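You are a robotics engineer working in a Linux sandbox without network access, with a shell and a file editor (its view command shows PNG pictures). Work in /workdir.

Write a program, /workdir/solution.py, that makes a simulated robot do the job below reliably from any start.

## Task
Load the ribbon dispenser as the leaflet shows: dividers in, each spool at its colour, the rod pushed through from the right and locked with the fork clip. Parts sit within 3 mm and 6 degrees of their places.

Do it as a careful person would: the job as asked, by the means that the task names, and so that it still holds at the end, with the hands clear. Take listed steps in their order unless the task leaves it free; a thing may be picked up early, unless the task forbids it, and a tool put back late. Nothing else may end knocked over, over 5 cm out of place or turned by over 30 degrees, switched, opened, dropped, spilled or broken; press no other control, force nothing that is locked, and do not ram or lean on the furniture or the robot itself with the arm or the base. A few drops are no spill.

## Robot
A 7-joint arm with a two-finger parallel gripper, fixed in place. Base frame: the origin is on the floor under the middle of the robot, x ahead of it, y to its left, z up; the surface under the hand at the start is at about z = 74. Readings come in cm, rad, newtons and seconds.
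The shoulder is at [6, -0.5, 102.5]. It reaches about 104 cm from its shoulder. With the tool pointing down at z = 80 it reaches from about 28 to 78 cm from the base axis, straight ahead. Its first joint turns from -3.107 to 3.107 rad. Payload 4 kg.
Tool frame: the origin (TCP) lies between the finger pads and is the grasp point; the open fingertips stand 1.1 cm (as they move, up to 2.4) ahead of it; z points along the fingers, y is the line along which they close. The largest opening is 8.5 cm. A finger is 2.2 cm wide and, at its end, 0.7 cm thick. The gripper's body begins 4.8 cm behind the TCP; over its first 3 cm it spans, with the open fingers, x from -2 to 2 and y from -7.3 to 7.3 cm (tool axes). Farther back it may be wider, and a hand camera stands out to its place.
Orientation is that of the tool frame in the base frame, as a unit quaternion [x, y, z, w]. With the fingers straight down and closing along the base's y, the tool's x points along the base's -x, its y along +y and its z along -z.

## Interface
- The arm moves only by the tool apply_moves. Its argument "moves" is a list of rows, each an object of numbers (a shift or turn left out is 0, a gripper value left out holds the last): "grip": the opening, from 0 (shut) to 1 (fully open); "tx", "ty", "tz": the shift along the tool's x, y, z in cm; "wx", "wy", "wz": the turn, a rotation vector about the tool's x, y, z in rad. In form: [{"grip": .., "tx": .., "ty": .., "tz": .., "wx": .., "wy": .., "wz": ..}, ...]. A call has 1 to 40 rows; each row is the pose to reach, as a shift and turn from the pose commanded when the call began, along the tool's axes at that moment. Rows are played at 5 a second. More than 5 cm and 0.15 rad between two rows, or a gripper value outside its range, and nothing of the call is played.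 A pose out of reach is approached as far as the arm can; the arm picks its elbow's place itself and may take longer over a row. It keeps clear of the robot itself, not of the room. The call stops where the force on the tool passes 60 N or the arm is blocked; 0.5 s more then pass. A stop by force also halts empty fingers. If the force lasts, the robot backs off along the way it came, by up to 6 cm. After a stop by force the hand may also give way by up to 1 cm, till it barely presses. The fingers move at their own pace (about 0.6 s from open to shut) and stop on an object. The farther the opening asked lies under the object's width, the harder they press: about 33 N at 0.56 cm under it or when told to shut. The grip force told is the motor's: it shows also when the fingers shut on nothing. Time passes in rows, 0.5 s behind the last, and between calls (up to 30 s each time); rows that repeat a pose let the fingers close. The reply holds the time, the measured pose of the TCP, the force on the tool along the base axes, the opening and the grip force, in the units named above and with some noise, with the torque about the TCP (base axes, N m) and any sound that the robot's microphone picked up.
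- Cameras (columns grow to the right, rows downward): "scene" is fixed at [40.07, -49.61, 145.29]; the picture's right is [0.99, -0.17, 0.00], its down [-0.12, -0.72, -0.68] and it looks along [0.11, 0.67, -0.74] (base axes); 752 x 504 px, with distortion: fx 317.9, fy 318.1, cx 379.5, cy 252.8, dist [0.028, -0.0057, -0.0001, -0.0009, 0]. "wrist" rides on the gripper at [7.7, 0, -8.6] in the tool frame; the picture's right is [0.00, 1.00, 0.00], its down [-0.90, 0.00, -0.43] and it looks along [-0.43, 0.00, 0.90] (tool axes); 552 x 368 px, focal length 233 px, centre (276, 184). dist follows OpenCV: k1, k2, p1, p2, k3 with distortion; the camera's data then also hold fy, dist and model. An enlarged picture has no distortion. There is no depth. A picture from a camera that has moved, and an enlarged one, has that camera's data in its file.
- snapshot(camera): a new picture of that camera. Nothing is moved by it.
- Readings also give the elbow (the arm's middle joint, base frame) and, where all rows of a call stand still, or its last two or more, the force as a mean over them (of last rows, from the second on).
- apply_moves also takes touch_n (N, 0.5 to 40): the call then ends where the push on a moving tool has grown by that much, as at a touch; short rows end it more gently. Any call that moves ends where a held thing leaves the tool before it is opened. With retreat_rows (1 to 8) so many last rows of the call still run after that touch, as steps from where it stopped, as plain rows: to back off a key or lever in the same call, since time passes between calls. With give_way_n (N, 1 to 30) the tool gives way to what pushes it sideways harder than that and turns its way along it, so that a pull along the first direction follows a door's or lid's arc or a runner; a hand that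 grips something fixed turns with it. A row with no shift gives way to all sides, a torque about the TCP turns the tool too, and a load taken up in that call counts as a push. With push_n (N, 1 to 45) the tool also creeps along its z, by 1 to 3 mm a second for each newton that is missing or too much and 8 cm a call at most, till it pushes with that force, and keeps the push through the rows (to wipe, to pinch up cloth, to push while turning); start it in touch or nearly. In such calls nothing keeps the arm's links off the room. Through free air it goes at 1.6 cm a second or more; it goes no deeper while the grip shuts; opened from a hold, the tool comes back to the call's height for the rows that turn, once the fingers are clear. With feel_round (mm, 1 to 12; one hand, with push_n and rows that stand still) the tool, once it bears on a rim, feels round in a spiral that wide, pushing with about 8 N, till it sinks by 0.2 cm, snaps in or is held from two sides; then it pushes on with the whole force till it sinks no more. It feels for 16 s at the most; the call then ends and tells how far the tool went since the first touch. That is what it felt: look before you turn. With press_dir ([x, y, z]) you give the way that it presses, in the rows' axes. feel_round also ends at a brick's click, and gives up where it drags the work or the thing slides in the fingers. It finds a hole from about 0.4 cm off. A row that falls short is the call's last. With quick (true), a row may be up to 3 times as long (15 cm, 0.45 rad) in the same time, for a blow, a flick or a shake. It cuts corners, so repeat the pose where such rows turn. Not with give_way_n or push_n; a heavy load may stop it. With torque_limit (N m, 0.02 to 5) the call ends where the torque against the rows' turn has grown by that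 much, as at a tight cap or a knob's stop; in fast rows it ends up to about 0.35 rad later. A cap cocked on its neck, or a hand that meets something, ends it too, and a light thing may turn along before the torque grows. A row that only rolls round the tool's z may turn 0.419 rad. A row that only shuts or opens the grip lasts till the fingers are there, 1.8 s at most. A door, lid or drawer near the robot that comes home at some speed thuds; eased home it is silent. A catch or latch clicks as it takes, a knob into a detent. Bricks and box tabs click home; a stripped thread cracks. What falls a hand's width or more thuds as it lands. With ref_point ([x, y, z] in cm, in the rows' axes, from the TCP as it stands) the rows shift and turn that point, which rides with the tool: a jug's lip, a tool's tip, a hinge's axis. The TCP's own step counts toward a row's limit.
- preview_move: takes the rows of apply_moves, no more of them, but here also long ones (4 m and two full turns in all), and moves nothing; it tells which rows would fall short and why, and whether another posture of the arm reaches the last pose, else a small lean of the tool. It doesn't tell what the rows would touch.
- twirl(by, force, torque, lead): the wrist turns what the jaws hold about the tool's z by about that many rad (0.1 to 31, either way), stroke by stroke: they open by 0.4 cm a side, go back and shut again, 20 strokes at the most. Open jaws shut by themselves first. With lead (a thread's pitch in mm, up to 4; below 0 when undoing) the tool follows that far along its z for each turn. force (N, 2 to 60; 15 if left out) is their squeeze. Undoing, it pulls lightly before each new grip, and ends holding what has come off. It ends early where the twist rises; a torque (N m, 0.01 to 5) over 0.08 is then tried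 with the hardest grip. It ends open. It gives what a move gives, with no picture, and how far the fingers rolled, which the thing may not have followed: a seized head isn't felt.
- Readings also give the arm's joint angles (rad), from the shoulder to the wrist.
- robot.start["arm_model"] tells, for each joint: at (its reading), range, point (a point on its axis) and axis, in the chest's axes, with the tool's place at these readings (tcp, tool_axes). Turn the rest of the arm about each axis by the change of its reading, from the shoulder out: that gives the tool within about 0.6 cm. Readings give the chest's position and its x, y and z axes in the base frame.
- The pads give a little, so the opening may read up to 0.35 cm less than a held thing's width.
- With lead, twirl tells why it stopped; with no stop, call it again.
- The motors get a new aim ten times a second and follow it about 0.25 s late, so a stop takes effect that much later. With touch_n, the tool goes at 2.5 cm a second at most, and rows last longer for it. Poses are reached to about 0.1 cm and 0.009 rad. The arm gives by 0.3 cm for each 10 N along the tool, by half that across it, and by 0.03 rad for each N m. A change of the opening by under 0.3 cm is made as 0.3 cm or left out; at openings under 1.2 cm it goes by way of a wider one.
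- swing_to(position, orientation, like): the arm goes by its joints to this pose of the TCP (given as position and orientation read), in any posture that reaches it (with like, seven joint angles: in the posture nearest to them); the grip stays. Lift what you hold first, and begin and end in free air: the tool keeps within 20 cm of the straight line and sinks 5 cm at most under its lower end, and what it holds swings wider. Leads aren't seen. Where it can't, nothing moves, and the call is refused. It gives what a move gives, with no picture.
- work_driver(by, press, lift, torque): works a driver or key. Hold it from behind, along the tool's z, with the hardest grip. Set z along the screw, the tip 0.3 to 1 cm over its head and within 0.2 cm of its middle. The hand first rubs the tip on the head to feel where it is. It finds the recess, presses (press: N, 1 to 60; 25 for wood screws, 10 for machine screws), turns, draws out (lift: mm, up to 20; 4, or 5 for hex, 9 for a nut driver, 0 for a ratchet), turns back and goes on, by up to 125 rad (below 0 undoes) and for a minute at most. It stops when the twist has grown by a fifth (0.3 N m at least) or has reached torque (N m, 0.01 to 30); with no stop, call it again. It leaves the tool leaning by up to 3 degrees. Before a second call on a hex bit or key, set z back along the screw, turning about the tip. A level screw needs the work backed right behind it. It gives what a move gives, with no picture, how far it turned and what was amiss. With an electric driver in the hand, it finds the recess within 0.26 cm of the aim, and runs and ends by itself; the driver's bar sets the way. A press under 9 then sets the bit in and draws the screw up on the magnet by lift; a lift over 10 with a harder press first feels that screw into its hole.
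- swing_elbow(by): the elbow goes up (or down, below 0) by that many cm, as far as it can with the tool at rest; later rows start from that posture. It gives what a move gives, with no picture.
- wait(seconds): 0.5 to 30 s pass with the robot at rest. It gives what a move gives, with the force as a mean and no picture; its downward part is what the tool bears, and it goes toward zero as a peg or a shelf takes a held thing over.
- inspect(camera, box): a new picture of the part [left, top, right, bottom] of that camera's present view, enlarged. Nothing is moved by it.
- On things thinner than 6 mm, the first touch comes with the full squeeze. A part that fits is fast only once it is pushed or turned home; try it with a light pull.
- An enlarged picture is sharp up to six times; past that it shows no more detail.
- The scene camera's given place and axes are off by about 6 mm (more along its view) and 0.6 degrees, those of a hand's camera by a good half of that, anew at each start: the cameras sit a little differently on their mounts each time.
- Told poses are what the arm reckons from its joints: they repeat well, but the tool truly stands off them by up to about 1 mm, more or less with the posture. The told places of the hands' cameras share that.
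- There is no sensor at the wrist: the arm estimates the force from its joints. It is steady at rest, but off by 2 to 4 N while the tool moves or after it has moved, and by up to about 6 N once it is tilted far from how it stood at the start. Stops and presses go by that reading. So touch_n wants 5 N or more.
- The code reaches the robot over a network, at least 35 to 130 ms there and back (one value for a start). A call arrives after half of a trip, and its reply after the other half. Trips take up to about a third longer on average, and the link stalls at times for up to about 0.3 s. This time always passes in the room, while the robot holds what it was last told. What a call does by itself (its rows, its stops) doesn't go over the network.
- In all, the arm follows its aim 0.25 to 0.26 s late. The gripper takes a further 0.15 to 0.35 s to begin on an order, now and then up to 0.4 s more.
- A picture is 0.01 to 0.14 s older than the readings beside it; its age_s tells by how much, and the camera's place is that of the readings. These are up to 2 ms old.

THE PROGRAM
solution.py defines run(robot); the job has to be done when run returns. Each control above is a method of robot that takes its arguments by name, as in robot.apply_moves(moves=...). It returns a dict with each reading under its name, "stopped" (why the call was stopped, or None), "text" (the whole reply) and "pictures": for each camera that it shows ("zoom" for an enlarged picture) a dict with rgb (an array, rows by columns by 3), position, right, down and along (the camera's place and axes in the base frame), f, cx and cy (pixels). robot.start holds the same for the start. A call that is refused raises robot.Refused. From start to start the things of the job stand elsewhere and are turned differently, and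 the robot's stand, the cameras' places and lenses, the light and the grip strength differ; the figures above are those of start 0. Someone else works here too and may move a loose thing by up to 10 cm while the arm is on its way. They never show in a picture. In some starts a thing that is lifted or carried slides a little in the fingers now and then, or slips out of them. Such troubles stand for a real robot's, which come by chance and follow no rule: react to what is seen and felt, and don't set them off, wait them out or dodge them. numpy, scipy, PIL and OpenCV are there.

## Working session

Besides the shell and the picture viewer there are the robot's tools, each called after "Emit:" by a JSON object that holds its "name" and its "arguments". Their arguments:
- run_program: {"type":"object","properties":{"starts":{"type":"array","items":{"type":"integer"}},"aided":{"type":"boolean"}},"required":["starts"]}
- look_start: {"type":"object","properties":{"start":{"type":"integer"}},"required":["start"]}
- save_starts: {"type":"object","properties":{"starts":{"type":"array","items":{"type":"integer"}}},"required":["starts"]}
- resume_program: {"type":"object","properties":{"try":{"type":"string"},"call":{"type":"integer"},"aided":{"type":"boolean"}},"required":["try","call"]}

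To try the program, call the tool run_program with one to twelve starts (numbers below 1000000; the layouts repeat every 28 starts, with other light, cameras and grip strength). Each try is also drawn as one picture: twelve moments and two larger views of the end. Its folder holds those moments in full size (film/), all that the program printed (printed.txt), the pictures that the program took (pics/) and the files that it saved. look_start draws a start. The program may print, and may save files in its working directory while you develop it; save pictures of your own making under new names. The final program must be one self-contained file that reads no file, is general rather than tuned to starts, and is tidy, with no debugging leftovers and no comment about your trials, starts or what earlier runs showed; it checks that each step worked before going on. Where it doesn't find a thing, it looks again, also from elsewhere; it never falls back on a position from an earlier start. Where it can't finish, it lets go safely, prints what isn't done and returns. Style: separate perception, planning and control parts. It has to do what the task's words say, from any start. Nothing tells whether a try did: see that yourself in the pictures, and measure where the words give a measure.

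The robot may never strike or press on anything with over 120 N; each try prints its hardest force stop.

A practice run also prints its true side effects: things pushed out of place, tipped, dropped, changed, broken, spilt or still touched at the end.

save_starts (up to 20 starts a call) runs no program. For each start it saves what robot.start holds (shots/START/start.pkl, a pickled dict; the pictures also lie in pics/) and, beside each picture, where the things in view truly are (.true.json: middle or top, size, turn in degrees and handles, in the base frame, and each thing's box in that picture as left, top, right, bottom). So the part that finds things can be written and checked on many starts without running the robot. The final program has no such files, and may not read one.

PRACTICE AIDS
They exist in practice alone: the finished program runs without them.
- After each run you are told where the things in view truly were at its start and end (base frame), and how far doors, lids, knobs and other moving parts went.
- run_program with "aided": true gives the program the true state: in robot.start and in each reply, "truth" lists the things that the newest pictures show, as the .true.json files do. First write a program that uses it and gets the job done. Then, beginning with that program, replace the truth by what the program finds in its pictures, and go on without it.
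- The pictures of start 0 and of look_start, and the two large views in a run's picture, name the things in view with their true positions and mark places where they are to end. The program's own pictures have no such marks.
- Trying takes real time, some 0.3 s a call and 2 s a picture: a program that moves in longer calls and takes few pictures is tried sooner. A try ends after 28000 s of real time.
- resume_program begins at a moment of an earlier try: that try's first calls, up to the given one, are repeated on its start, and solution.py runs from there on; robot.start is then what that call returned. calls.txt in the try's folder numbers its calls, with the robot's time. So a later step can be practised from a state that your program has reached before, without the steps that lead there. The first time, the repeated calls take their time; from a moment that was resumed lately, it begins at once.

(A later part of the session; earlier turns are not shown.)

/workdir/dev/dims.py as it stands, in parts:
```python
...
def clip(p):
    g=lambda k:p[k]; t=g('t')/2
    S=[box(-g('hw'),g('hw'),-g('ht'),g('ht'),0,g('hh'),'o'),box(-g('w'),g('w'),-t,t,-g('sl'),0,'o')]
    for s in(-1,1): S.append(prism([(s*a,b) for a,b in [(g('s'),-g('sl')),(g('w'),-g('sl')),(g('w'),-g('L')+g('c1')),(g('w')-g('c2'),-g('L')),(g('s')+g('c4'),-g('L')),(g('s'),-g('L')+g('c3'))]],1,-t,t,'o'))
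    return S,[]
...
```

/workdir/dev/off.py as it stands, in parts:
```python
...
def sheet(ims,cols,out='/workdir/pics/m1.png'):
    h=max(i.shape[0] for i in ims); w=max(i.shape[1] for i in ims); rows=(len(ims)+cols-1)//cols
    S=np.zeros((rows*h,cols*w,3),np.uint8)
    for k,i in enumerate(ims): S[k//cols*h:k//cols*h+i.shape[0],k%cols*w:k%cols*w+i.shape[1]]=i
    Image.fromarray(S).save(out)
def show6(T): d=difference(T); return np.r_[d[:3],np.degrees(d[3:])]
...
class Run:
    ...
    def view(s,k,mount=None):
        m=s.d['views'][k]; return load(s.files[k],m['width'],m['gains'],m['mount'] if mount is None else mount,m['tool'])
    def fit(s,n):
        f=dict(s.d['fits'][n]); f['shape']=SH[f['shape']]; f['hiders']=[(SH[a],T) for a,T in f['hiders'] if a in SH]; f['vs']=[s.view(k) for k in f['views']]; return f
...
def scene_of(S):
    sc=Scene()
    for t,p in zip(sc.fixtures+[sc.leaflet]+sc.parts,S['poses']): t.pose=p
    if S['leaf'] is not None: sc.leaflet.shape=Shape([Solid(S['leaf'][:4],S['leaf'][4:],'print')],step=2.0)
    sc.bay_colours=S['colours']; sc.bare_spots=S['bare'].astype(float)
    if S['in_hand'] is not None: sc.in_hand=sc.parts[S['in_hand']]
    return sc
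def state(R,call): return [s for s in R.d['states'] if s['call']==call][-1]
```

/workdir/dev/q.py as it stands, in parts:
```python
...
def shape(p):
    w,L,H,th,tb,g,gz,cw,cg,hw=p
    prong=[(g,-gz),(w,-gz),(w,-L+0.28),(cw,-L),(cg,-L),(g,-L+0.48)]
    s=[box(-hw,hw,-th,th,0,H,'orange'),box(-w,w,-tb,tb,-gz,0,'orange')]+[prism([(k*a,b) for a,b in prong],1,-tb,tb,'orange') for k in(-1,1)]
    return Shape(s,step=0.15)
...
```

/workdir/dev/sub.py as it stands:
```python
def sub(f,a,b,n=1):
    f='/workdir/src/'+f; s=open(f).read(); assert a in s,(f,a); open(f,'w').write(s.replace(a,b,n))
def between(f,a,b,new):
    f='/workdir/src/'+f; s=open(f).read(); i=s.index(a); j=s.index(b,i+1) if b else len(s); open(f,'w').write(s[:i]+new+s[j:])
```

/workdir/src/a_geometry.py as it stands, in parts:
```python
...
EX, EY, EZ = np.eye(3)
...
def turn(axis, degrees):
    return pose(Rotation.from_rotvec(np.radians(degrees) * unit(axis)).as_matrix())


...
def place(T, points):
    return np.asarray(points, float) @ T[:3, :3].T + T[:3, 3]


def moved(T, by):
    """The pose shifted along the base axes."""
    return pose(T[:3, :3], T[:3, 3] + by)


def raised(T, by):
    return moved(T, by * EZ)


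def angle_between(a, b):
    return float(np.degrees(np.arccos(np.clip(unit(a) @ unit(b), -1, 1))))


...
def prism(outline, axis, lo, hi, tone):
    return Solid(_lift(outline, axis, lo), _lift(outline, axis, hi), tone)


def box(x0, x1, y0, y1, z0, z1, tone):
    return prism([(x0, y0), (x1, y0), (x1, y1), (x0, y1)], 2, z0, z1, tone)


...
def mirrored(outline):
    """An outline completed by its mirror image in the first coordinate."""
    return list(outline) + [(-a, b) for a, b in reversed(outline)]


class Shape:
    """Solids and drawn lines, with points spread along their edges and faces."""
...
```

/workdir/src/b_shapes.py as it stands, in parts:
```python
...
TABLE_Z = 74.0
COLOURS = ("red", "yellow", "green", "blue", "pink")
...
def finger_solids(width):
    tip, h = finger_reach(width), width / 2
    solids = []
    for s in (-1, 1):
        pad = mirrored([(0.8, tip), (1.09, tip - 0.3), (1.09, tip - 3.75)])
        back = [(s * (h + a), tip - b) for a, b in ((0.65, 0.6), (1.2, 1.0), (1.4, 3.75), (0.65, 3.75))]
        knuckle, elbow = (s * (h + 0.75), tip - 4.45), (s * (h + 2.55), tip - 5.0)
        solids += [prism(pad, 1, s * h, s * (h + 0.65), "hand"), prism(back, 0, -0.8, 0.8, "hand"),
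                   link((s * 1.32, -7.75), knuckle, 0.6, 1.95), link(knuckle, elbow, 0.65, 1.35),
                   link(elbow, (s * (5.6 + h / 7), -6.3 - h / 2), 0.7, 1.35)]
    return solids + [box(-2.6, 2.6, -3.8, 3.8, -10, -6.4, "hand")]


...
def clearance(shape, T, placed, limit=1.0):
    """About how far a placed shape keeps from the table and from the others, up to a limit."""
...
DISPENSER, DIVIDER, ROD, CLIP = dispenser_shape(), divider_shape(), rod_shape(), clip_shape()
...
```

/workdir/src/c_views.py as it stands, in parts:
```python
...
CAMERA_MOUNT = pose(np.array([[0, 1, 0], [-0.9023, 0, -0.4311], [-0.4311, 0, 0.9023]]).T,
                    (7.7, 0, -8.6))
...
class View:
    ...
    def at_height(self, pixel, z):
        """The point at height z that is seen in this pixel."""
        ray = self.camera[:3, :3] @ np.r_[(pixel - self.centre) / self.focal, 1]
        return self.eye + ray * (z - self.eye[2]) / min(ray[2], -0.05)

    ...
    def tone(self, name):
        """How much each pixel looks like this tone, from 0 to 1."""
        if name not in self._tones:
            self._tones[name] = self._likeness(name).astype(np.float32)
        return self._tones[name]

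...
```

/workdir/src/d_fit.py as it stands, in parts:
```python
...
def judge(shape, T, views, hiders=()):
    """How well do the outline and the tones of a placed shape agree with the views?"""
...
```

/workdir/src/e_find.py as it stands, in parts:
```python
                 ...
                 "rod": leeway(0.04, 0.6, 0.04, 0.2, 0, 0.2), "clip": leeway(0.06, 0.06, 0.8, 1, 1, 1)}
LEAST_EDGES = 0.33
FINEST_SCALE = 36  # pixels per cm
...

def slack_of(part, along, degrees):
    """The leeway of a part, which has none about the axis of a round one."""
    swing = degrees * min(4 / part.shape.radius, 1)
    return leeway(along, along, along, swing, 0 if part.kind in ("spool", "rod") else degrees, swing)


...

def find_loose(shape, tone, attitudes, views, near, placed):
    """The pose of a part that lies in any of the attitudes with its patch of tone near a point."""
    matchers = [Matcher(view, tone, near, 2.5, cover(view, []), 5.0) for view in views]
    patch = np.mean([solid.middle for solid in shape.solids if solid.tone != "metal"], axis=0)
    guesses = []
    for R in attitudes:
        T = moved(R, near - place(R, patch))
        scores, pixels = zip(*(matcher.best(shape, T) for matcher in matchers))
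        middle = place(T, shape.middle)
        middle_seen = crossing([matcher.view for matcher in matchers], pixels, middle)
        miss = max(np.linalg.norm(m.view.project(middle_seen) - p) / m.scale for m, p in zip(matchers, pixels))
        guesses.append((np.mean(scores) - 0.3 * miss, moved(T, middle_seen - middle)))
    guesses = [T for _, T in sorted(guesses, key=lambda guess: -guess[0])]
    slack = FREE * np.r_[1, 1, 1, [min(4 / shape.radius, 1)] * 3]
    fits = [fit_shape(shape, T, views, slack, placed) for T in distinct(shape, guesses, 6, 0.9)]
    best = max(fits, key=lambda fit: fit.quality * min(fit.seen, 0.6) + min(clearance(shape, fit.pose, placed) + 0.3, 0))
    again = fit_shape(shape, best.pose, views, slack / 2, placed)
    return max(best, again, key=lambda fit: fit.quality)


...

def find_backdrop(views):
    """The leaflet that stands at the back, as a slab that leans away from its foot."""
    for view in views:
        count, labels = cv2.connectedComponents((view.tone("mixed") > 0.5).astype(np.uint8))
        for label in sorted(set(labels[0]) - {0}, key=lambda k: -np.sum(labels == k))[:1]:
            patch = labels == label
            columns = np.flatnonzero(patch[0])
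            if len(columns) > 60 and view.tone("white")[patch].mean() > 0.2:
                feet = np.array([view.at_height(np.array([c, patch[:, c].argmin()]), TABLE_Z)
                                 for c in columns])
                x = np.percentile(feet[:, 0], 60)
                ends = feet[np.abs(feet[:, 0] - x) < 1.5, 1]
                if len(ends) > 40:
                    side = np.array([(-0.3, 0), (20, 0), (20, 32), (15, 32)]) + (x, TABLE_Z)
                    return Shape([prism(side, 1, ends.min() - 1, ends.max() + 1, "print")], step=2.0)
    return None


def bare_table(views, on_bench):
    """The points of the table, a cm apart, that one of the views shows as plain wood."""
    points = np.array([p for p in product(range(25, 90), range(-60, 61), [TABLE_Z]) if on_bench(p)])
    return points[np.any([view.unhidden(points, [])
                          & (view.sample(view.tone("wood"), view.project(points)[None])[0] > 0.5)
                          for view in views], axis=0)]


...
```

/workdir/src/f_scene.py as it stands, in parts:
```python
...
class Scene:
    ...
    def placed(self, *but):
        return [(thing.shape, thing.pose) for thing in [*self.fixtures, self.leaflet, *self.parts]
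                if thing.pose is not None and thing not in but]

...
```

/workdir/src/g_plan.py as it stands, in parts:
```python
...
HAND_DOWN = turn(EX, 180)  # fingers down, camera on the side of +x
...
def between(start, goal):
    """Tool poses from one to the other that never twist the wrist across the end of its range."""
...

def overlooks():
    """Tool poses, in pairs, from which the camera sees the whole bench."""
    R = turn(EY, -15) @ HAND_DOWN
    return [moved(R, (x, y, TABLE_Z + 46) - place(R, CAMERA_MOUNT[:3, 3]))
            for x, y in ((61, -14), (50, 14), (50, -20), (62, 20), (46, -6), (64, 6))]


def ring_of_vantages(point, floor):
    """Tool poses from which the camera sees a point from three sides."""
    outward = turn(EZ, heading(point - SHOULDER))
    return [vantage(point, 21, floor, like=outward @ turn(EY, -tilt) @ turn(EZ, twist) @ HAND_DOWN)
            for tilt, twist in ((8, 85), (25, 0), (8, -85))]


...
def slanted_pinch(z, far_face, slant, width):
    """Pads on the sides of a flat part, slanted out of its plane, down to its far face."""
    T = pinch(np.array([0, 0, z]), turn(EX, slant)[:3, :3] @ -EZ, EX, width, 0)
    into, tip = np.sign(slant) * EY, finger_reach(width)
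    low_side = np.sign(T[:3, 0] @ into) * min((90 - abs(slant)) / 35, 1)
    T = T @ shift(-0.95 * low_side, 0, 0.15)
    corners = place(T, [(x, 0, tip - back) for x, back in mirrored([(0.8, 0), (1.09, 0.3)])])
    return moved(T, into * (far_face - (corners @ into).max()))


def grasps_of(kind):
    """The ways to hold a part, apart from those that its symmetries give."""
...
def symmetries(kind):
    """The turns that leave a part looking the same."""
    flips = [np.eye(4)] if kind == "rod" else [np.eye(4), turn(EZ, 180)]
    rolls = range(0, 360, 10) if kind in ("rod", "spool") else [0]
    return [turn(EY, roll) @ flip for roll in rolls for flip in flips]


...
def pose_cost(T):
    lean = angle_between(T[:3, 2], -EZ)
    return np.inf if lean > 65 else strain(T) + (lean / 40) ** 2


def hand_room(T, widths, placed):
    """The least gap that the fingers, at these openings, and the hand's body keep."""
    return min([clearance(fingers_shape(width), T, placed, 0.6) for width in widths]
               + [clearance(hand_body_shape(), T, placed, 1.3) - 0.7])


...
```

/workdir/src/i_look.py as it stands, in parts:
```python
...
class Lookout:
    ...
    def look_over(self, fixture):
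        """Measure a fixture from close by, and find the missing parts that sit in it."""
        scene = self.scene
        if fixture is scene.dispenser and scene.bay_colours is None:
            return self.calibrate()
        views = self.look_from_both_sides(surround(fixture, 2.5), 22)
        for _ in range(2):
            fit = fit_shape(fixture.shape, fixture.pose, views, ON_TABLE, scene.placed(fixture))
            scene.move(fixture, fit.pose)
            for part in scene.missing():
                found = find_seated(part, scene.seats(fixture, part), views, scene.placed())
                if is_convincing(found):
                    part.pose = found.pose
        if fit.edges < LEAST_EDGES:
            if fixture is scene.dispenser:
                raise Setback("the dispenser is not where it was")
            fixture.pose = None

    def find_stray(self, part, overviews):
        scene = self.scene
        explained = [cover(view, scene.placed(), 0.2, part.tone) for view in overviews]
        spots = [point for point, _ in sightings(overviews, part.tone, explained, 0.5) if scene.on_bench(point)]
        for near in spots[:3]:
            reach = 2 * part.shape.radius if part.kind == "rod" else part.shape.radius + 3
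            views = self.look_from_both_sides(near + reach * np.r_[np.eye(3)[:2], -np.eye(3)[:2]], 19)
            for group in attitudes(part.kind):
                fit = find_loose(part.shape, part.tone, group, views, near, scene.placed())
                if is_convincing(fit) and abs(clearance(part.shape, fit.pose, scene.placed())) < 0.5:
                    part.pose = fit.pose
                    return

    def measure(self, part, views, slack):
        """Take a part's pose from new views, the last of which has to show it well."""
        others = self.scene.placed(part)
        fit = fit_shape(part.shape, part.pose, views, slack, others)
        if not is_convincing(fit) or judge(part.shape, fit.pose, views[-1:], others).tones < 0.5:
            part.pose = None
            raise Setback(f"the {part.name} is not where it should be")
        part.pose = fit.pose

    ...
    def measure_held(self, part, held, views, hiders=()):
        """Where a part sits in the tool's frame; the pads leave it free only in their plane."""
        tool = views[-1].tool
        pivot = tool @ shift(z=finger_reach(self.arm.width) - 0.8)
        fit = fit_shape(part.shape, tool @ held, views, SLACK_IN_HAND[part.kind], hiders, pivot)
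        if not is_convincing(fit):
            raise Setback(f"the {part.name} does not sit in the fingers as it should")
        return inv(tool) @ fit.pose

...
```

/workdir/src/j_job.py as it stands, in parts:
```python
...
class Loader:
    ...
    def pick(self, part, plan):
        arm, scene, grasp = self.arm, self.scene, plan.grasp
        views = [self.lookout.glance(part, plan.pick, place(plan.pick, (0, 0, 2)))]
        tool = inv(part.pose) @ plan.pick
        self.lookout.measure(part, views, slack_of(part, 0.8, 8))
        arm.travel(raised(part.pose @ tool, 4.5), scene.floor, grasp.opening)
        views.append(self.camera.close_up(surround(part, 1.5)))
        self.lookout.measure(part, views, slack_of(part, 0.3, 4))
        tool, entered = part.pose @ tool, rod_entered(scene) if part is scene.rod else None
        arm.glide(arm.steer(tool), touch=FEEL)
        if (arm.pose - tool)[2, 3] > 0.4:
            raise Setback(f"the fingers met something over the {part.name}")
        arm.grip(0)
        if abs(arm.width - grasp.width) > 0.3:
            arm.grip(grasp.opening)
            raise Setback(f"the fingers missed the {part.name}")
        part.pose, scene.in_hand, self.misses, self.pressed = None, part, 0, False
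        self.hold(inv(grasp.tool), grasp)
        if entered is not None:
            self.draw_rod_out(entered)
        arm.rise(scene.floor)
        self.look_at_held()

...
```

```bash
cd /workdir; head -c 1500 all.txt
```

```text
0 [41.69, 19.44, 105.66] [0.0, 1.0, 0.0, 0.0] [0.01, -0.01, 102.48] [ 40.07 -49.61 145.29] [ 0.1144  0.6678 -0.7355] 317.9
     white ribbon dispenser [65.8, -8.4, 76.9] [20.5, 9.2, 5.9] -86.0 0 [74.0, 79.9]
     red ribbon spool [51.3, 0.6, 77.1] [4.9, 4.9, 2.2] 164.0 90 [74.6, 79.5]
     yellow ribbon spool [55.7, 16.1, 77.1] [4.9, 4.9, 2.2] 164.0 90 [74.6, 79.5]
     green ribbon spool [49.9, -4.6, 77.1] [4.9, 4.9, 2.2] 164.0 90 [74.6, 79.5]
     blue ribbon spool [54.3, 10.9, 77.1] [4.9, 4.9, 2.2] 164.0 90 [74.6, 79.5]
     pink ribbon spool [52.8, 5.8, 77.1] [4.9, 4.9, 2.2] 164.0 90 [74.6, 79.5]
     black divider [78.2, -1.5, 77.3] [0.4, 5.9, 5.4] -92.0 0 [74.6, 80.0]
     black divider [78.0, -6.0, 77.3] [0.4, 5.9, 5.4] -92.0 0 [74.6, 80.0]
     black divider [77.9, -10.5, 77.3] [0.4, 5.9, 5.4] -92.0 0 [74.6, 80.0]
     black divider [77.8, -15.0, 77.3] [0.4, 5.9, 5.4] -92.0 0 [74.6, 80.0]
     orange fork clip [64.7, 13.1, 74.5] [1.2, 3.0, 6.4] -145.0 85 [73.6, 75.3]
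     spindle rod [45.3, -20.0, 76.5] [2.4, 2.4, 20.2] -32.0 90 [75.1, 77.8]
     spool rest [52.8, 5.8, 74.6] [27.0, 5.2, 1.2] -106.0 0 [74.0, 75.2]
1 [38.39, 17.04, 99.96] [0.0, 1.0, 0.0, 0.0] [-0.01, -0.01, 102.5] [  5.45 -49.89 129.36] [ 0.7714  0.1991 -0.6044] 305.7
     white ribbon dispenser [61.6, -5.9, 76.9] [20.5, 9.2, 5.9] -94.0 0 [74.0, 79.9]
     red ribbon spool [46.4, 1.4, 77.1] [4.9, 4.9, 2.2] -169.0 90 [74.6, 79.5]
     yellow ribbon spool [43.2, 17.3, 77.1] [4.9, 4.9, 2.2] -169.0 90 [74.6
```

```bash
cd /workdir && cat > /tmp/a.py <<'E'
exec(open('/workdir/dev/off.py').read())
ims=[]
for n in ('013_start1','015_start0','015_start2','015_start5','015_start7'):
    R=Run(n); v=R.view(0); ims.append(np.clip(v.image*255,0,255).astype(np.uint8))
ims.append(np.clip(Run('015_start0').view(1).image*255,0,255).astype(np.uint8))
sheet(ims,3)
E
python3 /tmp/a.py; grep "dispenser\|spool rest" all.txt | awk '{printf "%s ", $0; if (NR%2==0) print ""}' | sed 's/white ribbon dispenser//; s/\[20.5, 9.2, 5.9\]//; s/0 \[74.0, 79.9\]//; s/\[27.0, 5.2, 1.2\]//; s/  */ /g' | cut -c1-70; ls shots | wc -l
```

```text
 [65.8, -8.4, 76.9] -86.0 spool rest [52.8, 5.8, 74.6] -106.0 0 [74.0,
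 [61.6, -5.9, 76.9] -94.0 spool rest [45.3, 6.7, 74.6] -79.0 0 [74.0, 
 [66.2, -7.5, 76.9] -80.0 white ribbon dispenser [59.9, -4.8, 76.9] [2
 spool rest [44.2, 0.6, 74.6] -113.0 0 [74.0, 75.2] [59.8, -17.5, 76.9
 [61.6, -8.4, 76.9] -90.0 spool rest [47.9, 9.9, 74.6] -74.0 0 [74.0, 
 [62.6, 1.5, 76.9] -95.0 spool rest [46.9, 13.9, 74.6] -82.0 0 [74.0, 
 [66.8, -1.9, 76.9] -97.0 white ribbon dispenser [66.5, 2.3, 76.9] [20
 spool rest [47.6, 11.3, 74.6] -122.0 0 [74.0, 75.2] [61.4, -7.3, 76.9
 spool rest [46.1, 5.2, 74.6] -73.0 0 [74.0, 75.2] [60.9, -8.4, 76.9] 
 [60.5, -10.2, 76.9] -88.0 spool rest [42.8, -12.1, 74.6] -90.0 0 [74.
 [60.4, -14.4, 76.9] 91.0 spool rest [48.8, -9.9, 74.6] -98.0 0 [74.0,
 [60.6, 1.9, 76.9] -92.0 spool rest [48.1, 16.8, 74.6] -88.0 0 [74.0, 
 [63.2, -9.2, 76.9] -90.0 spool rest [49.3, -5.2, 74.6] -109.0 0 [74.0
 [60.1, 4.6, 76.9] -85.0 spool rest [44.2, 10.6, 74.6] -97.0 0 [74.0, 
 [61.5, -4.1, 76.9] -95.0 spool rest [45.2, 5.8, 74.6] -87.0 0 [74.0, 
 [60.0, 13.2, 76.9] -94.0 spool rest [45.9, 25.2, 74.6] -69.0 0 [74.0,
 [59.2, 23.1, 76.9] -89.0 spool rest [42.1, 29.1, 74.6] -88.0 0 [74.0,
 [61.8, 3.7, 76.9] -96.0 spool rest [43.7, 8.6, 74.6] -104.0 0 [74.0, 
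 [64.4, -8.9, 76.9] -89.0 spool rest [50.3, -2.0, 74.6] -74.0 0 [74.0,
 [61.6, -6.4, 76.9] 102.0 spool rest [44.6, 0.2, 74.6] -88.0 0 [74.0, 
 [62.4, -17.3, 76.9] -98.0 spool rest [45.6, -3.7, 74.6] -115.0 0 [74.
 [62.9, 16.7, 76.9] -85.0 spool rest [46.7, 27.7, 74.6] -116.0 0 [74.0
 [61.4, -2.4, 76.9] -98.0 spool rest [44.8, 6.2, 74.6] -80.0 0 [74.0, 
 [59.5, 12.8, 76.9] 93.0 spool rest [45.3, 21.6, 74.6] -108.0 0 [74.0,
 [62.4, 10.1, 76.9] -85.0 spool rest [44.1, 12.7, 74.6] -83.0 0 [74.0,
 [64.9, 5.2, 76.9] -96.0 spool rest [49.2, 13.6, 74.6] -70.0 0 [74.0, 
28
```

View /workdir/pics/m1.png

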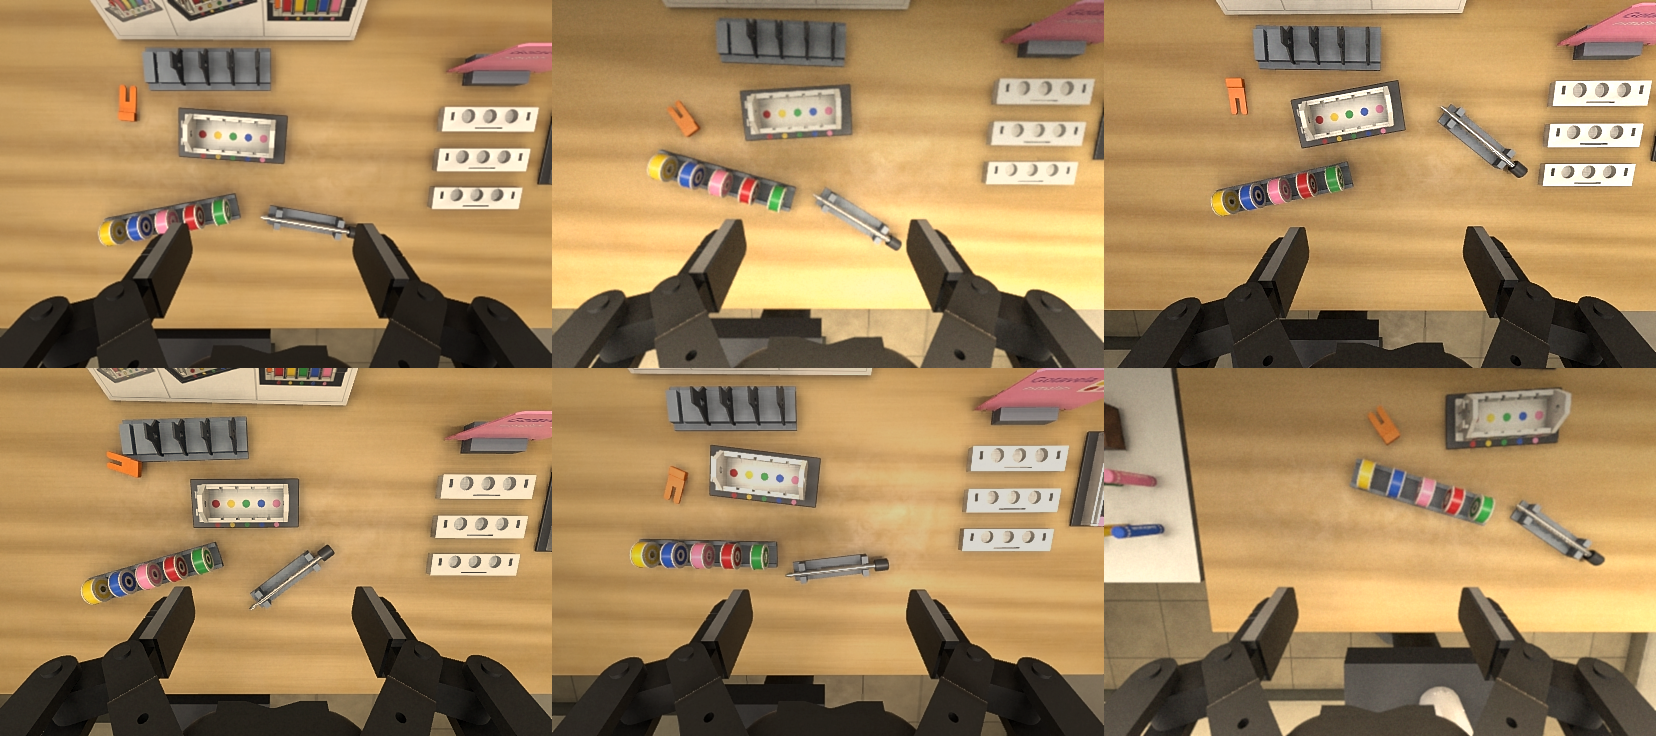

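```bash
cd /workdir && cat > /tmp/e.py <<'E'
exec(open('dev/sub.py').read())
between('e_find.py','def find_backdrop','def bare_table','''def find_backdrop(view):
    """The leaflet at the back, as a slab that leans away from the long line where the table's wood ends."""
    _, labels = cv2.connectedComponents((view.tone("wood") > 0.5).astype(np.uint8))
    table = labels == 1 + np.bincount(labels.ravel(), minlength=2)[1:].argmax()
    feet = np.array([view.at_height(np.array([column, row]), TABLE_Z)
                     for column, row in enumerate(table.argmax(0)) if row > 0]).reshape(-1, 3)
    for x in np.arange(60, 95, 0.5):
        line = feet[np.abs(feet[:, 0] - x) < 1]
        if len(set(np.round(line[:, 1]))) > 30:
            side = np.array([(-0.3, 0), (20, 0), (20, 32), (15, 32)]) + (np.median(line[:, 0]), TABLE_Z)
            return Shape([prism(side, 1, line[:, 1].min() - 1, line[:, 1].max() + 1, "print")], step=2.0)
    return None


''')
sub('i_look.py','find_backdrop(views)','find_backdrop(views[0])')
between('g_plan.py','def overlooks','def ring_of','''def overlooks():
    """Tool poses, in pairs, from which the camera sees the back and the front of the bench."""
    places = ((60, -10), (50, 14), (62, 18), (50, -18), (60, 2), (46, 28))
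    attitudes = cycle([turn(EY, -23) @ HAND_DOWN, turn(EY, -15) @ HAND_DOWN])
    return [moved(R, (x, y, TABLE_Z + 46) - place(R, CAMERA_MOUNT[:3, 3])) for (x, y), R in zip(places, attitudes)]


'''.replace('attitudes','tilts'))
sub('b_shapes.py','box(-2.6, 2.6, -3.8, 3.8, -10, -6.4, "hand")','box(-3.4, 3.4, -3.8, 3.8, -10, -6.05, "hand")')
sub('b_shapes.py','''        pad = mirrored([(0.8, tip), (1.09, tip - 0.3), (1.09, tip - 3.75)])
''','')
sub('b_shapes.py','prism(pad, 1, s * h, s * (h + 0.65), "hand"), prism(back, 0, -0.8, 0.8, "hand"),','box(-1.09, 1.09, s * h, s * (h + 0.65), tip - 3.75, tip, "hand"), prism(back, 0, -0.8, 0.8, "hand"),')
sub('g_plan.py','corners = place(T, [(x, 0, tip - back) for x, back in mirrored([(0.8, 0), (1.09, 0.3)])])','corners = place(T, [(-1.09, 0, tip), (1.09, 0, tip)])')
E
python3 /tmp/e.py; cat > /tmp/a.py <<'E'
exec(open('/workdir/dev/off.py').read())
import collections
for n in ('013_start1','015_start0','015_start2','015_start5','015_start7'):
    R=Run(n); s=find_backdrop(R.view(0)); s1=find_backdrop(R.view(1)); print(n, None if s is None else (s.low,s.high), s1)
st=collections.defaultdict(list)
for n in ('013_start1','015_start2','015_start5','015_start7'):
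    R=Run(n)
    for k,f in enumerate(R.d['fits']):
        if f['who'] in('measure','measure_held','measure_fixture'):
            F=R.fit(k); a=judge(F['shape'],F['pose'],F['vs'],F['hiders']); b=judge(F['shape'],F['pose'],F['vs'][-1:],F['hiders'])
            kind='spool' if f['shape'] in COLOURS else f['shape']
            st[f['who'],kind].append((a.edges,a.tones,b.edges,b.tones,n[4:],k))
for k,v in st.items():
    print(k,len(v))
    for c in range(4):
        if k[0]!='measure' and c>1: break
        print('    ','etET'[c],[('%.2f'%r[c],r[4][5:],r[5]) for r in sorted(v,key=lambda r:r[c])[:4]])
E
python3 /tmp/a.py
```

```text
013_start1 (array([ 78.26, -28.99,  74.  ]), array([ 98.56,  15.55, 106.  ])) None
015_start0 (array([ 83.48, -28.81,  74.  ]), array([103.78,  15.35, 106.  ])) None
015_start2 (array([ 82.55, -19.17,  74.  ]), array([102.85,  14.61, 106.  ])) None
015_start5 (array([ 79.19, -27.73,  74.  ]), array([ 99.49,  16.53, 106.  ])) None
015_start7 (array([ 83.86, -22.71,  74.  ]), array([104.16,  21.41, 106.  ])) None
('measure', 'divider') 52
     e [('0.23', '1', 197), ('0.36', '1', 196), ('0.52', '2', 83), ('0.52', '1', 1406)]
     t [('0.56', '1', 196), ('0.73', '1', 197), ('0.87', '2', 83), ('0.90', '7', 158)]
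     E [('0.21', '1', 197), ('0.36', '1', 196), ('0.47', '1', 1414), ('0.48', '7', 146)]
     T [('0.56', '1', 196), ('0.87', '2', 83), ('0.89', '1', 197), ('0.90', '7', 158)]
('measure_held', 'divider') 33
     e [('0.58', '7', 72), ('0.59', '2', 79), ('0.62', '2', 86), ('0.67', '5', 94)]
     t [('0.95', '1', 1408), ('0.96', '1', 420), ('0.96', '1', 1409), ('0.96', '1', 622)]
('measure_fixture', 'dispenser') 87
     e [('0.49', '2', 276), ('0.52', '2', 205), ('0.53', '2', 139), ('0.54', '2', 172)]
     t [('0.29', '2', 275), ('0.41', '7', 192), ('0.42', '2', 276), ('0.45', '1', 1763)]
('measure', 'spool') 66
     e [('0.59', '5', 292), ('0.60', '7', 200), ('0.66', '7', 195), ('0.66', '7', 172)]
     t [('0.72', '5', 287), ('0.77', '5', 286), ('0.86', '5', 285), ('0.87', '7', 188)]
     E [('0.59', '5', 292), ('0.60', '7', 200), ('0.63', '7', 195), ('0.65', '5', 128)]
     T [('0.64', '5', 287), ('0.77', '5', 286), ('0.82', '7', 188), ('0.83', '7', 174)]
('measure_held', 'spool') 51
     e [('0.67', '5', 288), ('0.71', '7', 175), ('0.71', '1', 1740), ('0.72', '7', 196)]
     t [('0.50', '5', 204), ('0.50', '5', 167), ('0.50', '5', 130), ('0.57', '5', 289)]
('measure_fixture', 'spool_rest') 4
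     e [('0.53', '5', 284), ('0.63', '1', 1729), ('0.72', '1', 1728), ('0.75', '5', 283)]
     t [('0.82', '1', 1728), ('0.90', '1', 1729), ('0.97', '5', 284), ('0.99', '5', 283)]
('measure', 'rod') 12
     e [('0.48', '7', 207), ('0.49', '1', 1765), ('0.56', '2', 207), ('0.57', '5', 334)]
     t [('0.91', '7', 201), ('0.91', '1', 1759), ('0.91', '5', 328), ('0.93', '2', 135)]
     E [('0.48', '7', 207), ('0.49', '1', 1765), ('0.56', '2', 207), ('0.57', '5', 334)]
     T [('0.91', '7', 201), ('0.91', '1', 1759), ('0.91', '5', 328), ('0.93', '2', 135)]
('measure_held', 'rod') 10
     e [('0.58', '7', 204), ('0.71', '2', 204), ('0.72', '1', 1762), ('0.73', '2', 137)]
     t [('0.96', '1', 1762), ('0.96', '2', 204), ('0.96', '2', 138), ('0.96', '2', 171)]
('measure', 'clip') 41
     e [('0.47', '7', 218), ('0.53', '1', 1782), ('0.58', '7', 212), ('0.59', '1', 1775)]
     t [('0.16', '7', 218), ('0.93', '7', 212), ('0.97', '7', 213), ('0.98', '2', 277)]
     E [('0.47', '7', 218), ('0.53', '1', 1782), ('0.58', '7', 212), ('0.58', '5', 522)]
     T [('0.16', '7', 218), ('0.93', '7', 212), ('0.97', '7', 213), ('0.98', '2', 277)]
('measure_held', 'clip') 24
     e [('0.61', '1', 1779), ('0.63', '1', 1774), ('0.64', '1', 1773), ('0.65', '2', 211)]
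     t [('0.89', '1', 1779), ('0.97', '2', 273), ('0.98', '1', 1774), ('0.98', '2', 274)]
```

```bash
cd /workdir && cat > /tmp/e.py <<'E'
exec(open('dev/sub.py').read())
between('e_find.py','''        line = feet[np.abs(feet[:, 0] - x) < 1]''','    return None','''        line = feet[np.abs(feet[:, 0] - x) < 1]
        if len(set(np.round(line[:, 1]))) > 30:
            foot = np.median(line[:, 0])
            ends = feet[np.abs(feet[:, 0] - foot) < 1.5, 1]
            side = np.array([(-0.5, 0), (20, 0), (20, 32), (15, 32)]) + (foot, TABLE_Z)
            return Shape([prism(side, 1, ends.min() - 1, ends.max() + 1, "print")], step=2.0)
''')
between('e_find.py','LEAST_EDGES =','def slack_of','''LEAST_EDGES = 0.33  # the share of its outline that a fixture has to show
LEAST_EDGES_AND_TONES = {"divider": (0.35, 0.6), "spool": (0.4, 0.3), "rod": (0.33, 0.5), "clip": (0.38, 0.1)}
FINEST_SCALE = 36  # pixels per cm


def is_convincing(part, fit):
    edges, tones = LEAST_EDGES_AND_TONES[part.kind]
    return fit.edges > edges and fit.tones > tones


def out_of_table(shape, T):
    """A fitted pose, lifted as far as the fit to a part's rounded edges has sunk it into the table."""
    return raised(T, max(TABLE_Z - 0.03 - place(T, shape.corners)[:, 2].min(), 0))


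''')
sub('i_look.py','is_convincing(found)','is_convincing(part, found)')
sub('i_look.py','''if is_convincing(fit) and abs(clearance(part.shape, fit.pose, scene.placed())) < 0.5:
                    part.pose = fit.pose''','''if is_convincing(part, fit) and abs(clearance(part.shape, fit.pose, scene.placed())) < 0.5:
                    part.pose = out_of_table(part.shape, fit.pose)''')
sub('i_look.py','''if not is_convincing(fit) or judge(part.shape, fit.pose, views[-1:], others).tones < 0.5:''','''if not is_convincing(part, fit) or not is_convincing(part, judge(part.shape, fit.pose, views[-1:], others)):''')
sub('i_look.py','''is not where it should be")
        part.pose = fit.pose''','''is not where it should be")
        part.pose = out_of_table(part.shape, fit.pose)''')
sub('i_look.py','if not is_convincing(fit):','if not is_convincing(part, fit):')
sub('j_job.py','[2, 3] > 0.4:','[2, 3] > 0.7:')
E
python3 /tmp/e.py; grep -n "^pick.*clip\|^put.*clip\|cannot be reached\|rod was not\|^finish" runs/015_start5/log.txt | head; cat > /tmp/a.py <<'E'
exec(open('/workdir/dev/off.py').read())
R=Run('015_start5'); sc=scene_of(state(R,988))
fs=[f for f in R.d['fits'] if f['who']=='find_loose' and f['shape']=='clip' and f['q'][0]>.7]
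part=sc.clip
for f in fs[-30::6]:
    part.pose=out_of_table(CLIP,f['pose']); T=part.pose
    print(show6(T),'normal',T[:3,1],'clear',round(clearance(CLIP,T,sc.placed(part)),2))
    out=[]
    for g in grasps_of('clip'):
        for s in symmetries('clip'):
            U=T@s@g.tool
            if U[2,2]<-.4 and pose_cost(U)<np.inf:
                oth=sc.placed(part); lifted=[(CLIP,raised(T,.1))]
                out.append((round(min(hand_room(raised(U,h),[g.opening],oth+lifted) for h in (.15,1.2,3,6)),2),round(hand_room(U,[g.width],oth),2),g.width,g.opening,round(g.cost,1),round(angle_between(U[:3,2],-EZ))))
    print(sorted(out,reverse=True)[:5])
E
python3 /tmp/a.py
```

```text
200:SETBACK @310 the rod was not found
227:SETBACK @356 the clip cannot be reached
242:SETBACK @381 the clip cannot be reached
257:SETBACK @406 the clip cannot be reached
272:SETBACK @431 the clip cannot be reached
287:SETBACK @456 the clip cannot be reached
302:SETBACK @481 the clip cannot be reached
317:pick @506 t719 clip w2.9 o4.0 c3.0 tool [68.44 15.26 76.81 lean 21 final False
336:SETBACK @538 the clip cannot be reached
351:SETBACK @563 the clip cannot be reached
[ 68.13  12.41  74.84  83.19 -21.55  -4.03] normal [-0.18  0.13  0.98] clear -0.02
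[(0.25, 0.11, 2.94, 4.0, 3, 20), (0.25, 0.11, 2.94, 4.0, 3, 20), (0.12, -0.03, 2.94, 4.0, 3, 13), (0.12, -0.03, 2.94, 4.0, 3, 13), (-0.01, 0.01, 2.94, 3.6, 0.9, 36)]
[ 68.12  12.4   74.83  83.42 -21.09  -4.57] normal [-0.17  0.12  0.98] clear -0.02
[(0.27, 0.12, 2.94, 4.0, 3, 19), (0.27, 0.12, 2.94, 4.0, 3, 19), (0.14, -0.01, 2.94, 4.0, 3, 12), (0.14, -0.01, 2.94, 4.0, 3, 12), (-0.04, 0.01, 2.94, 3.6, 0.9, 36)]
[ 68.12  12.39  74.84  83.49 -21.53  -4.  ] normal [-0.18  0.12  0.98] clear -0.03
[(0.26, 0.12, 2.94, 4.0, 3, 20), (0.26, 0.12, 2.94, 4.0, 3, 20), (0.14, -0.0, 2.94, 4.0, 3, 13), (0.14, -0.0, 2.94, 4.0, 3, 13), (0.0, 0.0, 2.94, 3.6, 0.9, 36)]
[ 68.12  12.37  74.85  83.03 -21.76  -3.61] normal [-0.19  0.13  0.97] clear -0.02
[(0.24, 0.1, 2.94, 4.0, 3, 20), (0.24, 0.1, 2.94, 4.0, 3, 20), (0.11, -0.04, 2.94, 4.0, 3, 13), (0.11, -0.04, 2.94, 4.0, 3, 13), (0.03, 0.0, 2.94, 3.6, 0.9, 36)]
[ 68.1   12.4   74.85  83.12 -21.67  -3.59] normal [-0.18  0.13  0.97] clear -0.02
[(0.24, 0.1, 2.94, 4.0, 3, 20), (0.24, 0.1, 2.94, 4.0, 3, 20), (0.11, -0.03, 2.94, 4.0, 3, 13), (0.11, -0.03, 2.94, 4.0, 3, 13), (0.03, 0.0, 2.94, 3.6, 0.9, 36)]
```

```bash
cd /workdir && sed -n 160,216p runs/015_start5/log.txt | cut -c1-150
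```

```text
   find_fixture dispenser #208 [61.62 -8.70 73.99 | 0.0 0.0 0.3] e0.72 t0.46 s1.00
   find_fixture rack #212 [73.05 2.09 73.95 | 0.0 0.0 1.7] e0.63 t0.92 s0.77
   find_fixture spool_rest #216 [47.96 9.82 73.98 | 0.0 0.0 16.1] e0.60 t0.96 s1.00
   find_fixture rod_rest #220 [64.68 -54.33 74.00 | 0.0 0.0 -0.2] e0.48 t0.60 s0.54
   fit#221 look_over dispenser [97, 98] d [-0.06 -0.02 -0.06 | 0.0 0.0 0.1] e0.74 t0.69 s0.58
   find_seated rod #222 [61.60 -16.04 77.60 | 0.3 0.0 0.2] e0.11 t0.50 s0.59
   fit#223 look_over dispenser [97, 98] d [0.00 -0.00 -0.01 | 0.0 0.0 0.0] e0.74 t0.69 s0.59
   find_seated rod #224 [61.60 -16.04 77.58 | 0.4 0.0 0.1] e0.11 t0.51 s0.58
   fit#225 look_over rack [99, 100] d [0.04 -0.05 -0.10 | 0.0 0.0 0.0] e0.66 t0.95 s1.00
   fit#226 look_over rack [99, 100] d [0.00 0.00 -0.01 | 0.0 0.0 -0.0] e0.66 t0.95 s1.00
   fit#227 look_over spool_rest [101, 102] d [-0.05 0.23 -0.07 | 0.0 0.0 -0.1] e0.61 t0.99 s1.00
   fit#228 look_over spool_rest [101, 102] d [0.00 -0.03 -0.06 | 0.0 0.0 0.0] e0.64 t0.99 s1.00
   fit#229 look_over rod_rest [103, 104] d [0.10 -0.07 -0.04 | 0.0 0.0 0.3] e0.37 t0.77 s1.00
   find_seated rod #230 [64.38 -63.13 76.79 | 1.0 0.0 0.2] e0.18 t0.31 s1.00
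   fit#231 look_over rod_rest [103, 104] d [-0.00 0.00 -0.03 | 0.0 0.0 -0.0] e0.37 t0.77 s1.00
   find_seated rod #232 [64.39 -63.13 76.79 | 0.9 0.0 0.2] e0.18 t0.31 s1.00
   find_loose rod #239 [70.17 0.93 76.98 | -2.6 0.6 2.1] e0.42 t0.27 s1.00
   find_loose rod #246 [70.50 -0.75 74.63 | 0.0 -1.7 161.1] e0.19 t0.29 s0.76
   find_loose rod #253 [54.88 49.30 76.16 | -5.5 3.5 -88.4] e0.44 t0.08 s1.00
   find_loose rod #260 [53.95 49.26 76.33 | -9.5 8.0 -86.8] e0.47 t0.08 s1.00
   find_loose rod #267 [48.01 -17.64 72.18 | -0.9 3.4 -135.6] e0.26 t0.33 s1.00
   find_loose rod #274 [47.73 -18.40 68.25 | -6.8 22.7 -142.8] e0.24 t0.25 s1.00
   find_loose clip #281 [68.13 12.42 74.56 | 83.1 -21.1 -4.3] e0.71 t0.99 s1.00
put @281 t411 pink spool
   fit#282 measure_held pink [113, 114] d [-0.02 0.00 0.02 | -0.0 0.3 -0.2] e0.76 t0.68 s1.00
   fit#283 measure_fixture spool_rest [113, 114] d [-0.00 -0.00 -0.12 | 0.0 0.0 0.2] e0.75 t0.99 s0.33
   glide @287 touch off [ 0.04 -0.08  0.52] F [0.4, -0.7, 0.6] 
let_go @287 t422 lean 0 left [-0.02 -0.01 0.10 | 0.0 -0.1 0.2]
   fit#284 measure_fixture spool_rest [115] d [0.03 -0.11 -0.00 | 0.0 0.0 -0.0] e0.53 t0.97 s0.15
   fit#285 measure pink [115] d [-0.04 0.00 0.19 | 2.0 0.0 0.2] e0.79 t0.86 s1.00
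pick @291 t426 pink spool w4.9 o6.8 c0.0 tool [51.45 -2.46 78.58 lean 2 final True
   fit#286 measure pink [116] d [0.07 0.09 0.00 | -0.6 0.0 -0.0] e0.78 t0.77 s1.00
   fit#287 measure pink [116, 117] d [-0.06 0.03 -0.08 | -0.1 -0.0 0.1] e0.72 t0.72 s1.00
   fit#288 measure_held pink [118] d [-0.05 0.01 -0.02 | 0.0 0.2 0.1] e0.67 t0.60 s1.00
put @300 t441 pink spool
   fit#289 measure_held pink [119, 120] d [0.00 0.00 -0.00 | -0.0 0.0 -0.0] e0.78 t0.57 s0.77
   fit#290 measure_fixture dispenser [119, 120] d [0.03 -0.02 0.02 | 0.0 0.0 0.0] e0.86 t0.55 s0.26
let_go @306 t453 lean 0 left [0.11 -0.05 -0.11 | -0.2 0.1 -0.4]
   fit#291 measure_fixture dispenser [121] d [-0.03 -0.04 0.03 | 0.0 0.0 -0.3] e0.80 t0.64 s0.16
   fit#292 measure pink [121] d [0.11 -0.04 -0.03 | 0.1 0.0 -0.0] e0.59 t0.87 s0.88
SETBACK @310 the rod was not found
work @310 t457 
   find_fixture dispenser #296 [61.60 -8.77 73.97 | 0.0 0.0 0.5] e0.71 t0.49 s1.00
   find_fixture rack #300 [73.05 2.10 73.91 | 0.0 0.0 1.7] e0.65 t0.93 s0.77
   find_fixture spool_rest #304 [48.08 9.83 73.96 | 0.0 0.0 16.1] e0.61 t0.95 s1.00
   find_fixture rod_rest #308 [46.82 -16.60 73.95 | 0.0 0.0 37.9] e0.67 t0.91 s1.00
   fit#309 look_over dispenser [124, 125] d [-0.03 0.07 -0.05 | 0.0 0.0 -0.1] e0.80 t0.83 s0.49
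   fit#310 look_over dispenser [124, 125] d [-0.00 0.01 -0.01 | 0.0 0.0 0.0] e0.79 t0.83 s0.50
   fit#311 look_over rack [126, 127] d [0.01 -0.06 -0.10 | 0.0 0.0 -0.1] e0.63 t0.95 s1.00
   fit#312 look_over rack [126, 127] d [0.00 0.00 -0.01 | 0.0 0.0 -0.0] e0.63 t0.95 s1.00
   fit#313 look_over spool_rest [128, 129] d [-0.18 0.22 -0.07 | 0.0 0.0 -0.1] e0.61 t0.99 s1.00
   fit#314 look_over spool_rest [128, 129] d [-0.00 -0.02 -0.06 | 0.0 0.0 -0.0] e0.65 t0.99 s1.00
   fit#315 look_over rod_rest [130, 131] d [-0.12 0.07 -0.07 | 0.0 0.0 0.1] e0.56 t0.83 s0.99
   find_seated rod #319 [51.52 -22.95 76.23 | -0.3 -0.1 37.9] e0.77 t0.89 s1.00
   fit#320 look_over rod_rest [130, 131] d [-0.03 0.02 -0.06 | 0.0 0.0 0.1] e0.62 t0.93 s0.69
   find_loose clip #327 [68.12 12.36 74.65 | 82.9 -21.8 -3.4] e0.74 t0.99 s1.00
pick @335 t490 rod w2.4 o4.0 c0.0 tool [52.87 -24.67 78.0 lean 18 final True
```

```bash
cd /workdir && for k in rack spool_rest rod_rest; do echo $k; grep -h "find_fixture $k\|look_over $k" runs/01[35]*/log.txt | sed 's/.*\(find_fixture\|look_over\).*\( e0.*\)/\1\2/' | sort -k3 | head -7 | tr '\n' ';'; echo; done
```

```text
rack
look_over e0.16 t0.32 s1.00;look_over e0.17 t0.32 s1.00;look_over e0.18 t0.32 s1.00;look_over e0.18 t0.32 s1.00;look_over e0.18 t0.32 s1.00;look_over e0.19 t0.32 s1.00;look_over e0.19 t0.32 s1.00;
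spool_rest
find_fixture e0.13 t0.10 s0.52;find_fixture e0.15 t0.11 s0.51;find_fixture e0.16 t0.12 s0.54;find_fixture e0.22 t0.13 s0.58;find_fixture e0.16 t0.15 s0.54;find_fixture e0.13 t0.17 s0.52;find_fixture e0.17 t0.18 s0.56;
rod_rest
find_fixture e0.48 t0.60 s0.54;find_fixture e0.42 t0.61 s0.82;find_fixture e0.45 t0.63 s0.81;look_over e0.31 t0.75 s1.00;look_over e0.41 t0.76 s0.98;look_over e0.32 t0.76 s1.00;look_over e0.32 t0.76 s1.00;
```

```bash
cd /workdir && grep -H "find_fixture [rs]" runs/01[35]*/log.txt | sed 's/runs.0//; s/.log.txt: *find_fixture//; s/#[0-9]*//; s/|.*\]//' | awk '{e=substr($6,2)+0; t=substr($7,2)+0; if (e>0.33) print $1,$2,$3,$4,$6,$7,$8}' | sort -k6 | head -24; grep -h "look_over [rs]" runs/01[35]*/log.txt | awk '{e=substr($(NF-2),2)+0; if (e>0.33) print $3,$(NF-2),$(NF-1),$NF}' | sort -k3 | head -12 | tr '\n' ';'
```

```text
15_start5 spool_rest [48.22 10.16 e0.45 t0.38 s1.00
13_start1 spool_rest [45.42 6.46 e0.52 t0.43 s0.96
13_start1 spool_rest [45.44 6.44 e0.52 t0.43 s0.96
13_start1 spool_rest [45.51 6.47 e0.49 t0.43 s0.96
13_start1 spool_rest [45.43 6.45 e0.51 t0.43 s0.97
15_start2 spool_rest [51.63 5.01 e0.50 t0.43 s1.00
13_start1 spool_rest [45.47 6.51 e0.52 t0.44 s0.96
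15_start7 spool_rest [52.15 9.65 e0.46 t0.45 s1.00
15_start7 spool_rest [52.25 9.81 e0.51 t0.45 s1.00
13_start1 spool_rest [45.43 6.62 e0.53 t0.49 s1.00
13_start1 spool_rest [45.45 6.61 e0.52 t0.49 s1.00
13_start1 spool_rest [45.40 6.61 e0.51 t0.50 s1.00
15_start5 rod_rest [64.68 -54.33 e0.48 t0.60 s0.54
13_start1 rod_rest [45.07 -19.76 e0.42 t0.61 s0.82
13_start1 spool_rest [45.36 6.37 e0.45 t0.61 s0.92
13_start1 spool_rest [45.36 6.45 e0.45 t0.61 s0.92
13_start1 rod_rest [44.90 -20.42 e0.45 t0.63 s0.81
15_start5 spool_rest [47.97 9.96 e0.43 t0.64 s0.86
13_start1 spool_rest [45.52 6.48 e0.52 t0.71 s0.96
15_start5 spool_rest [48.06 9.92 e0.48 t0.76 s0.98
15_start2 rod_rest [62.08 -31.41 e0.63 t0.84 s0.93
13_start1 rod_rest [44.92 -19.88 e0.56 t0.85 s1.00
13_start1 rod_rest [44.86 -20.75 e0.57 t0.86 s1.00
13_start1 rod_rest [44.98 -19.82 e0.56 t0.86 s1.00
spool_rest e0.38 t0.34 s1.00;spool_rest e0.41 t0.38 s1.00;spool_rest e0.35 t0.39 s1.00;spool_rest e0.36 t0.39 s1.00;spool_rest e0.36 t0.39 s1.00;spool_rest e0.38 t0.39 s1.00;spool_rest e0.35 t0.40 s1.00;spool_rest e0.35 t0.40 s1.00;spool_rest e0.40 t0.42 s1.00;spool_rest e0.42 t0.44 s1.00;spool_rest e0.45 t0.63 s1.00;spool_rest e0.47 t0.64 s1.00;
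```

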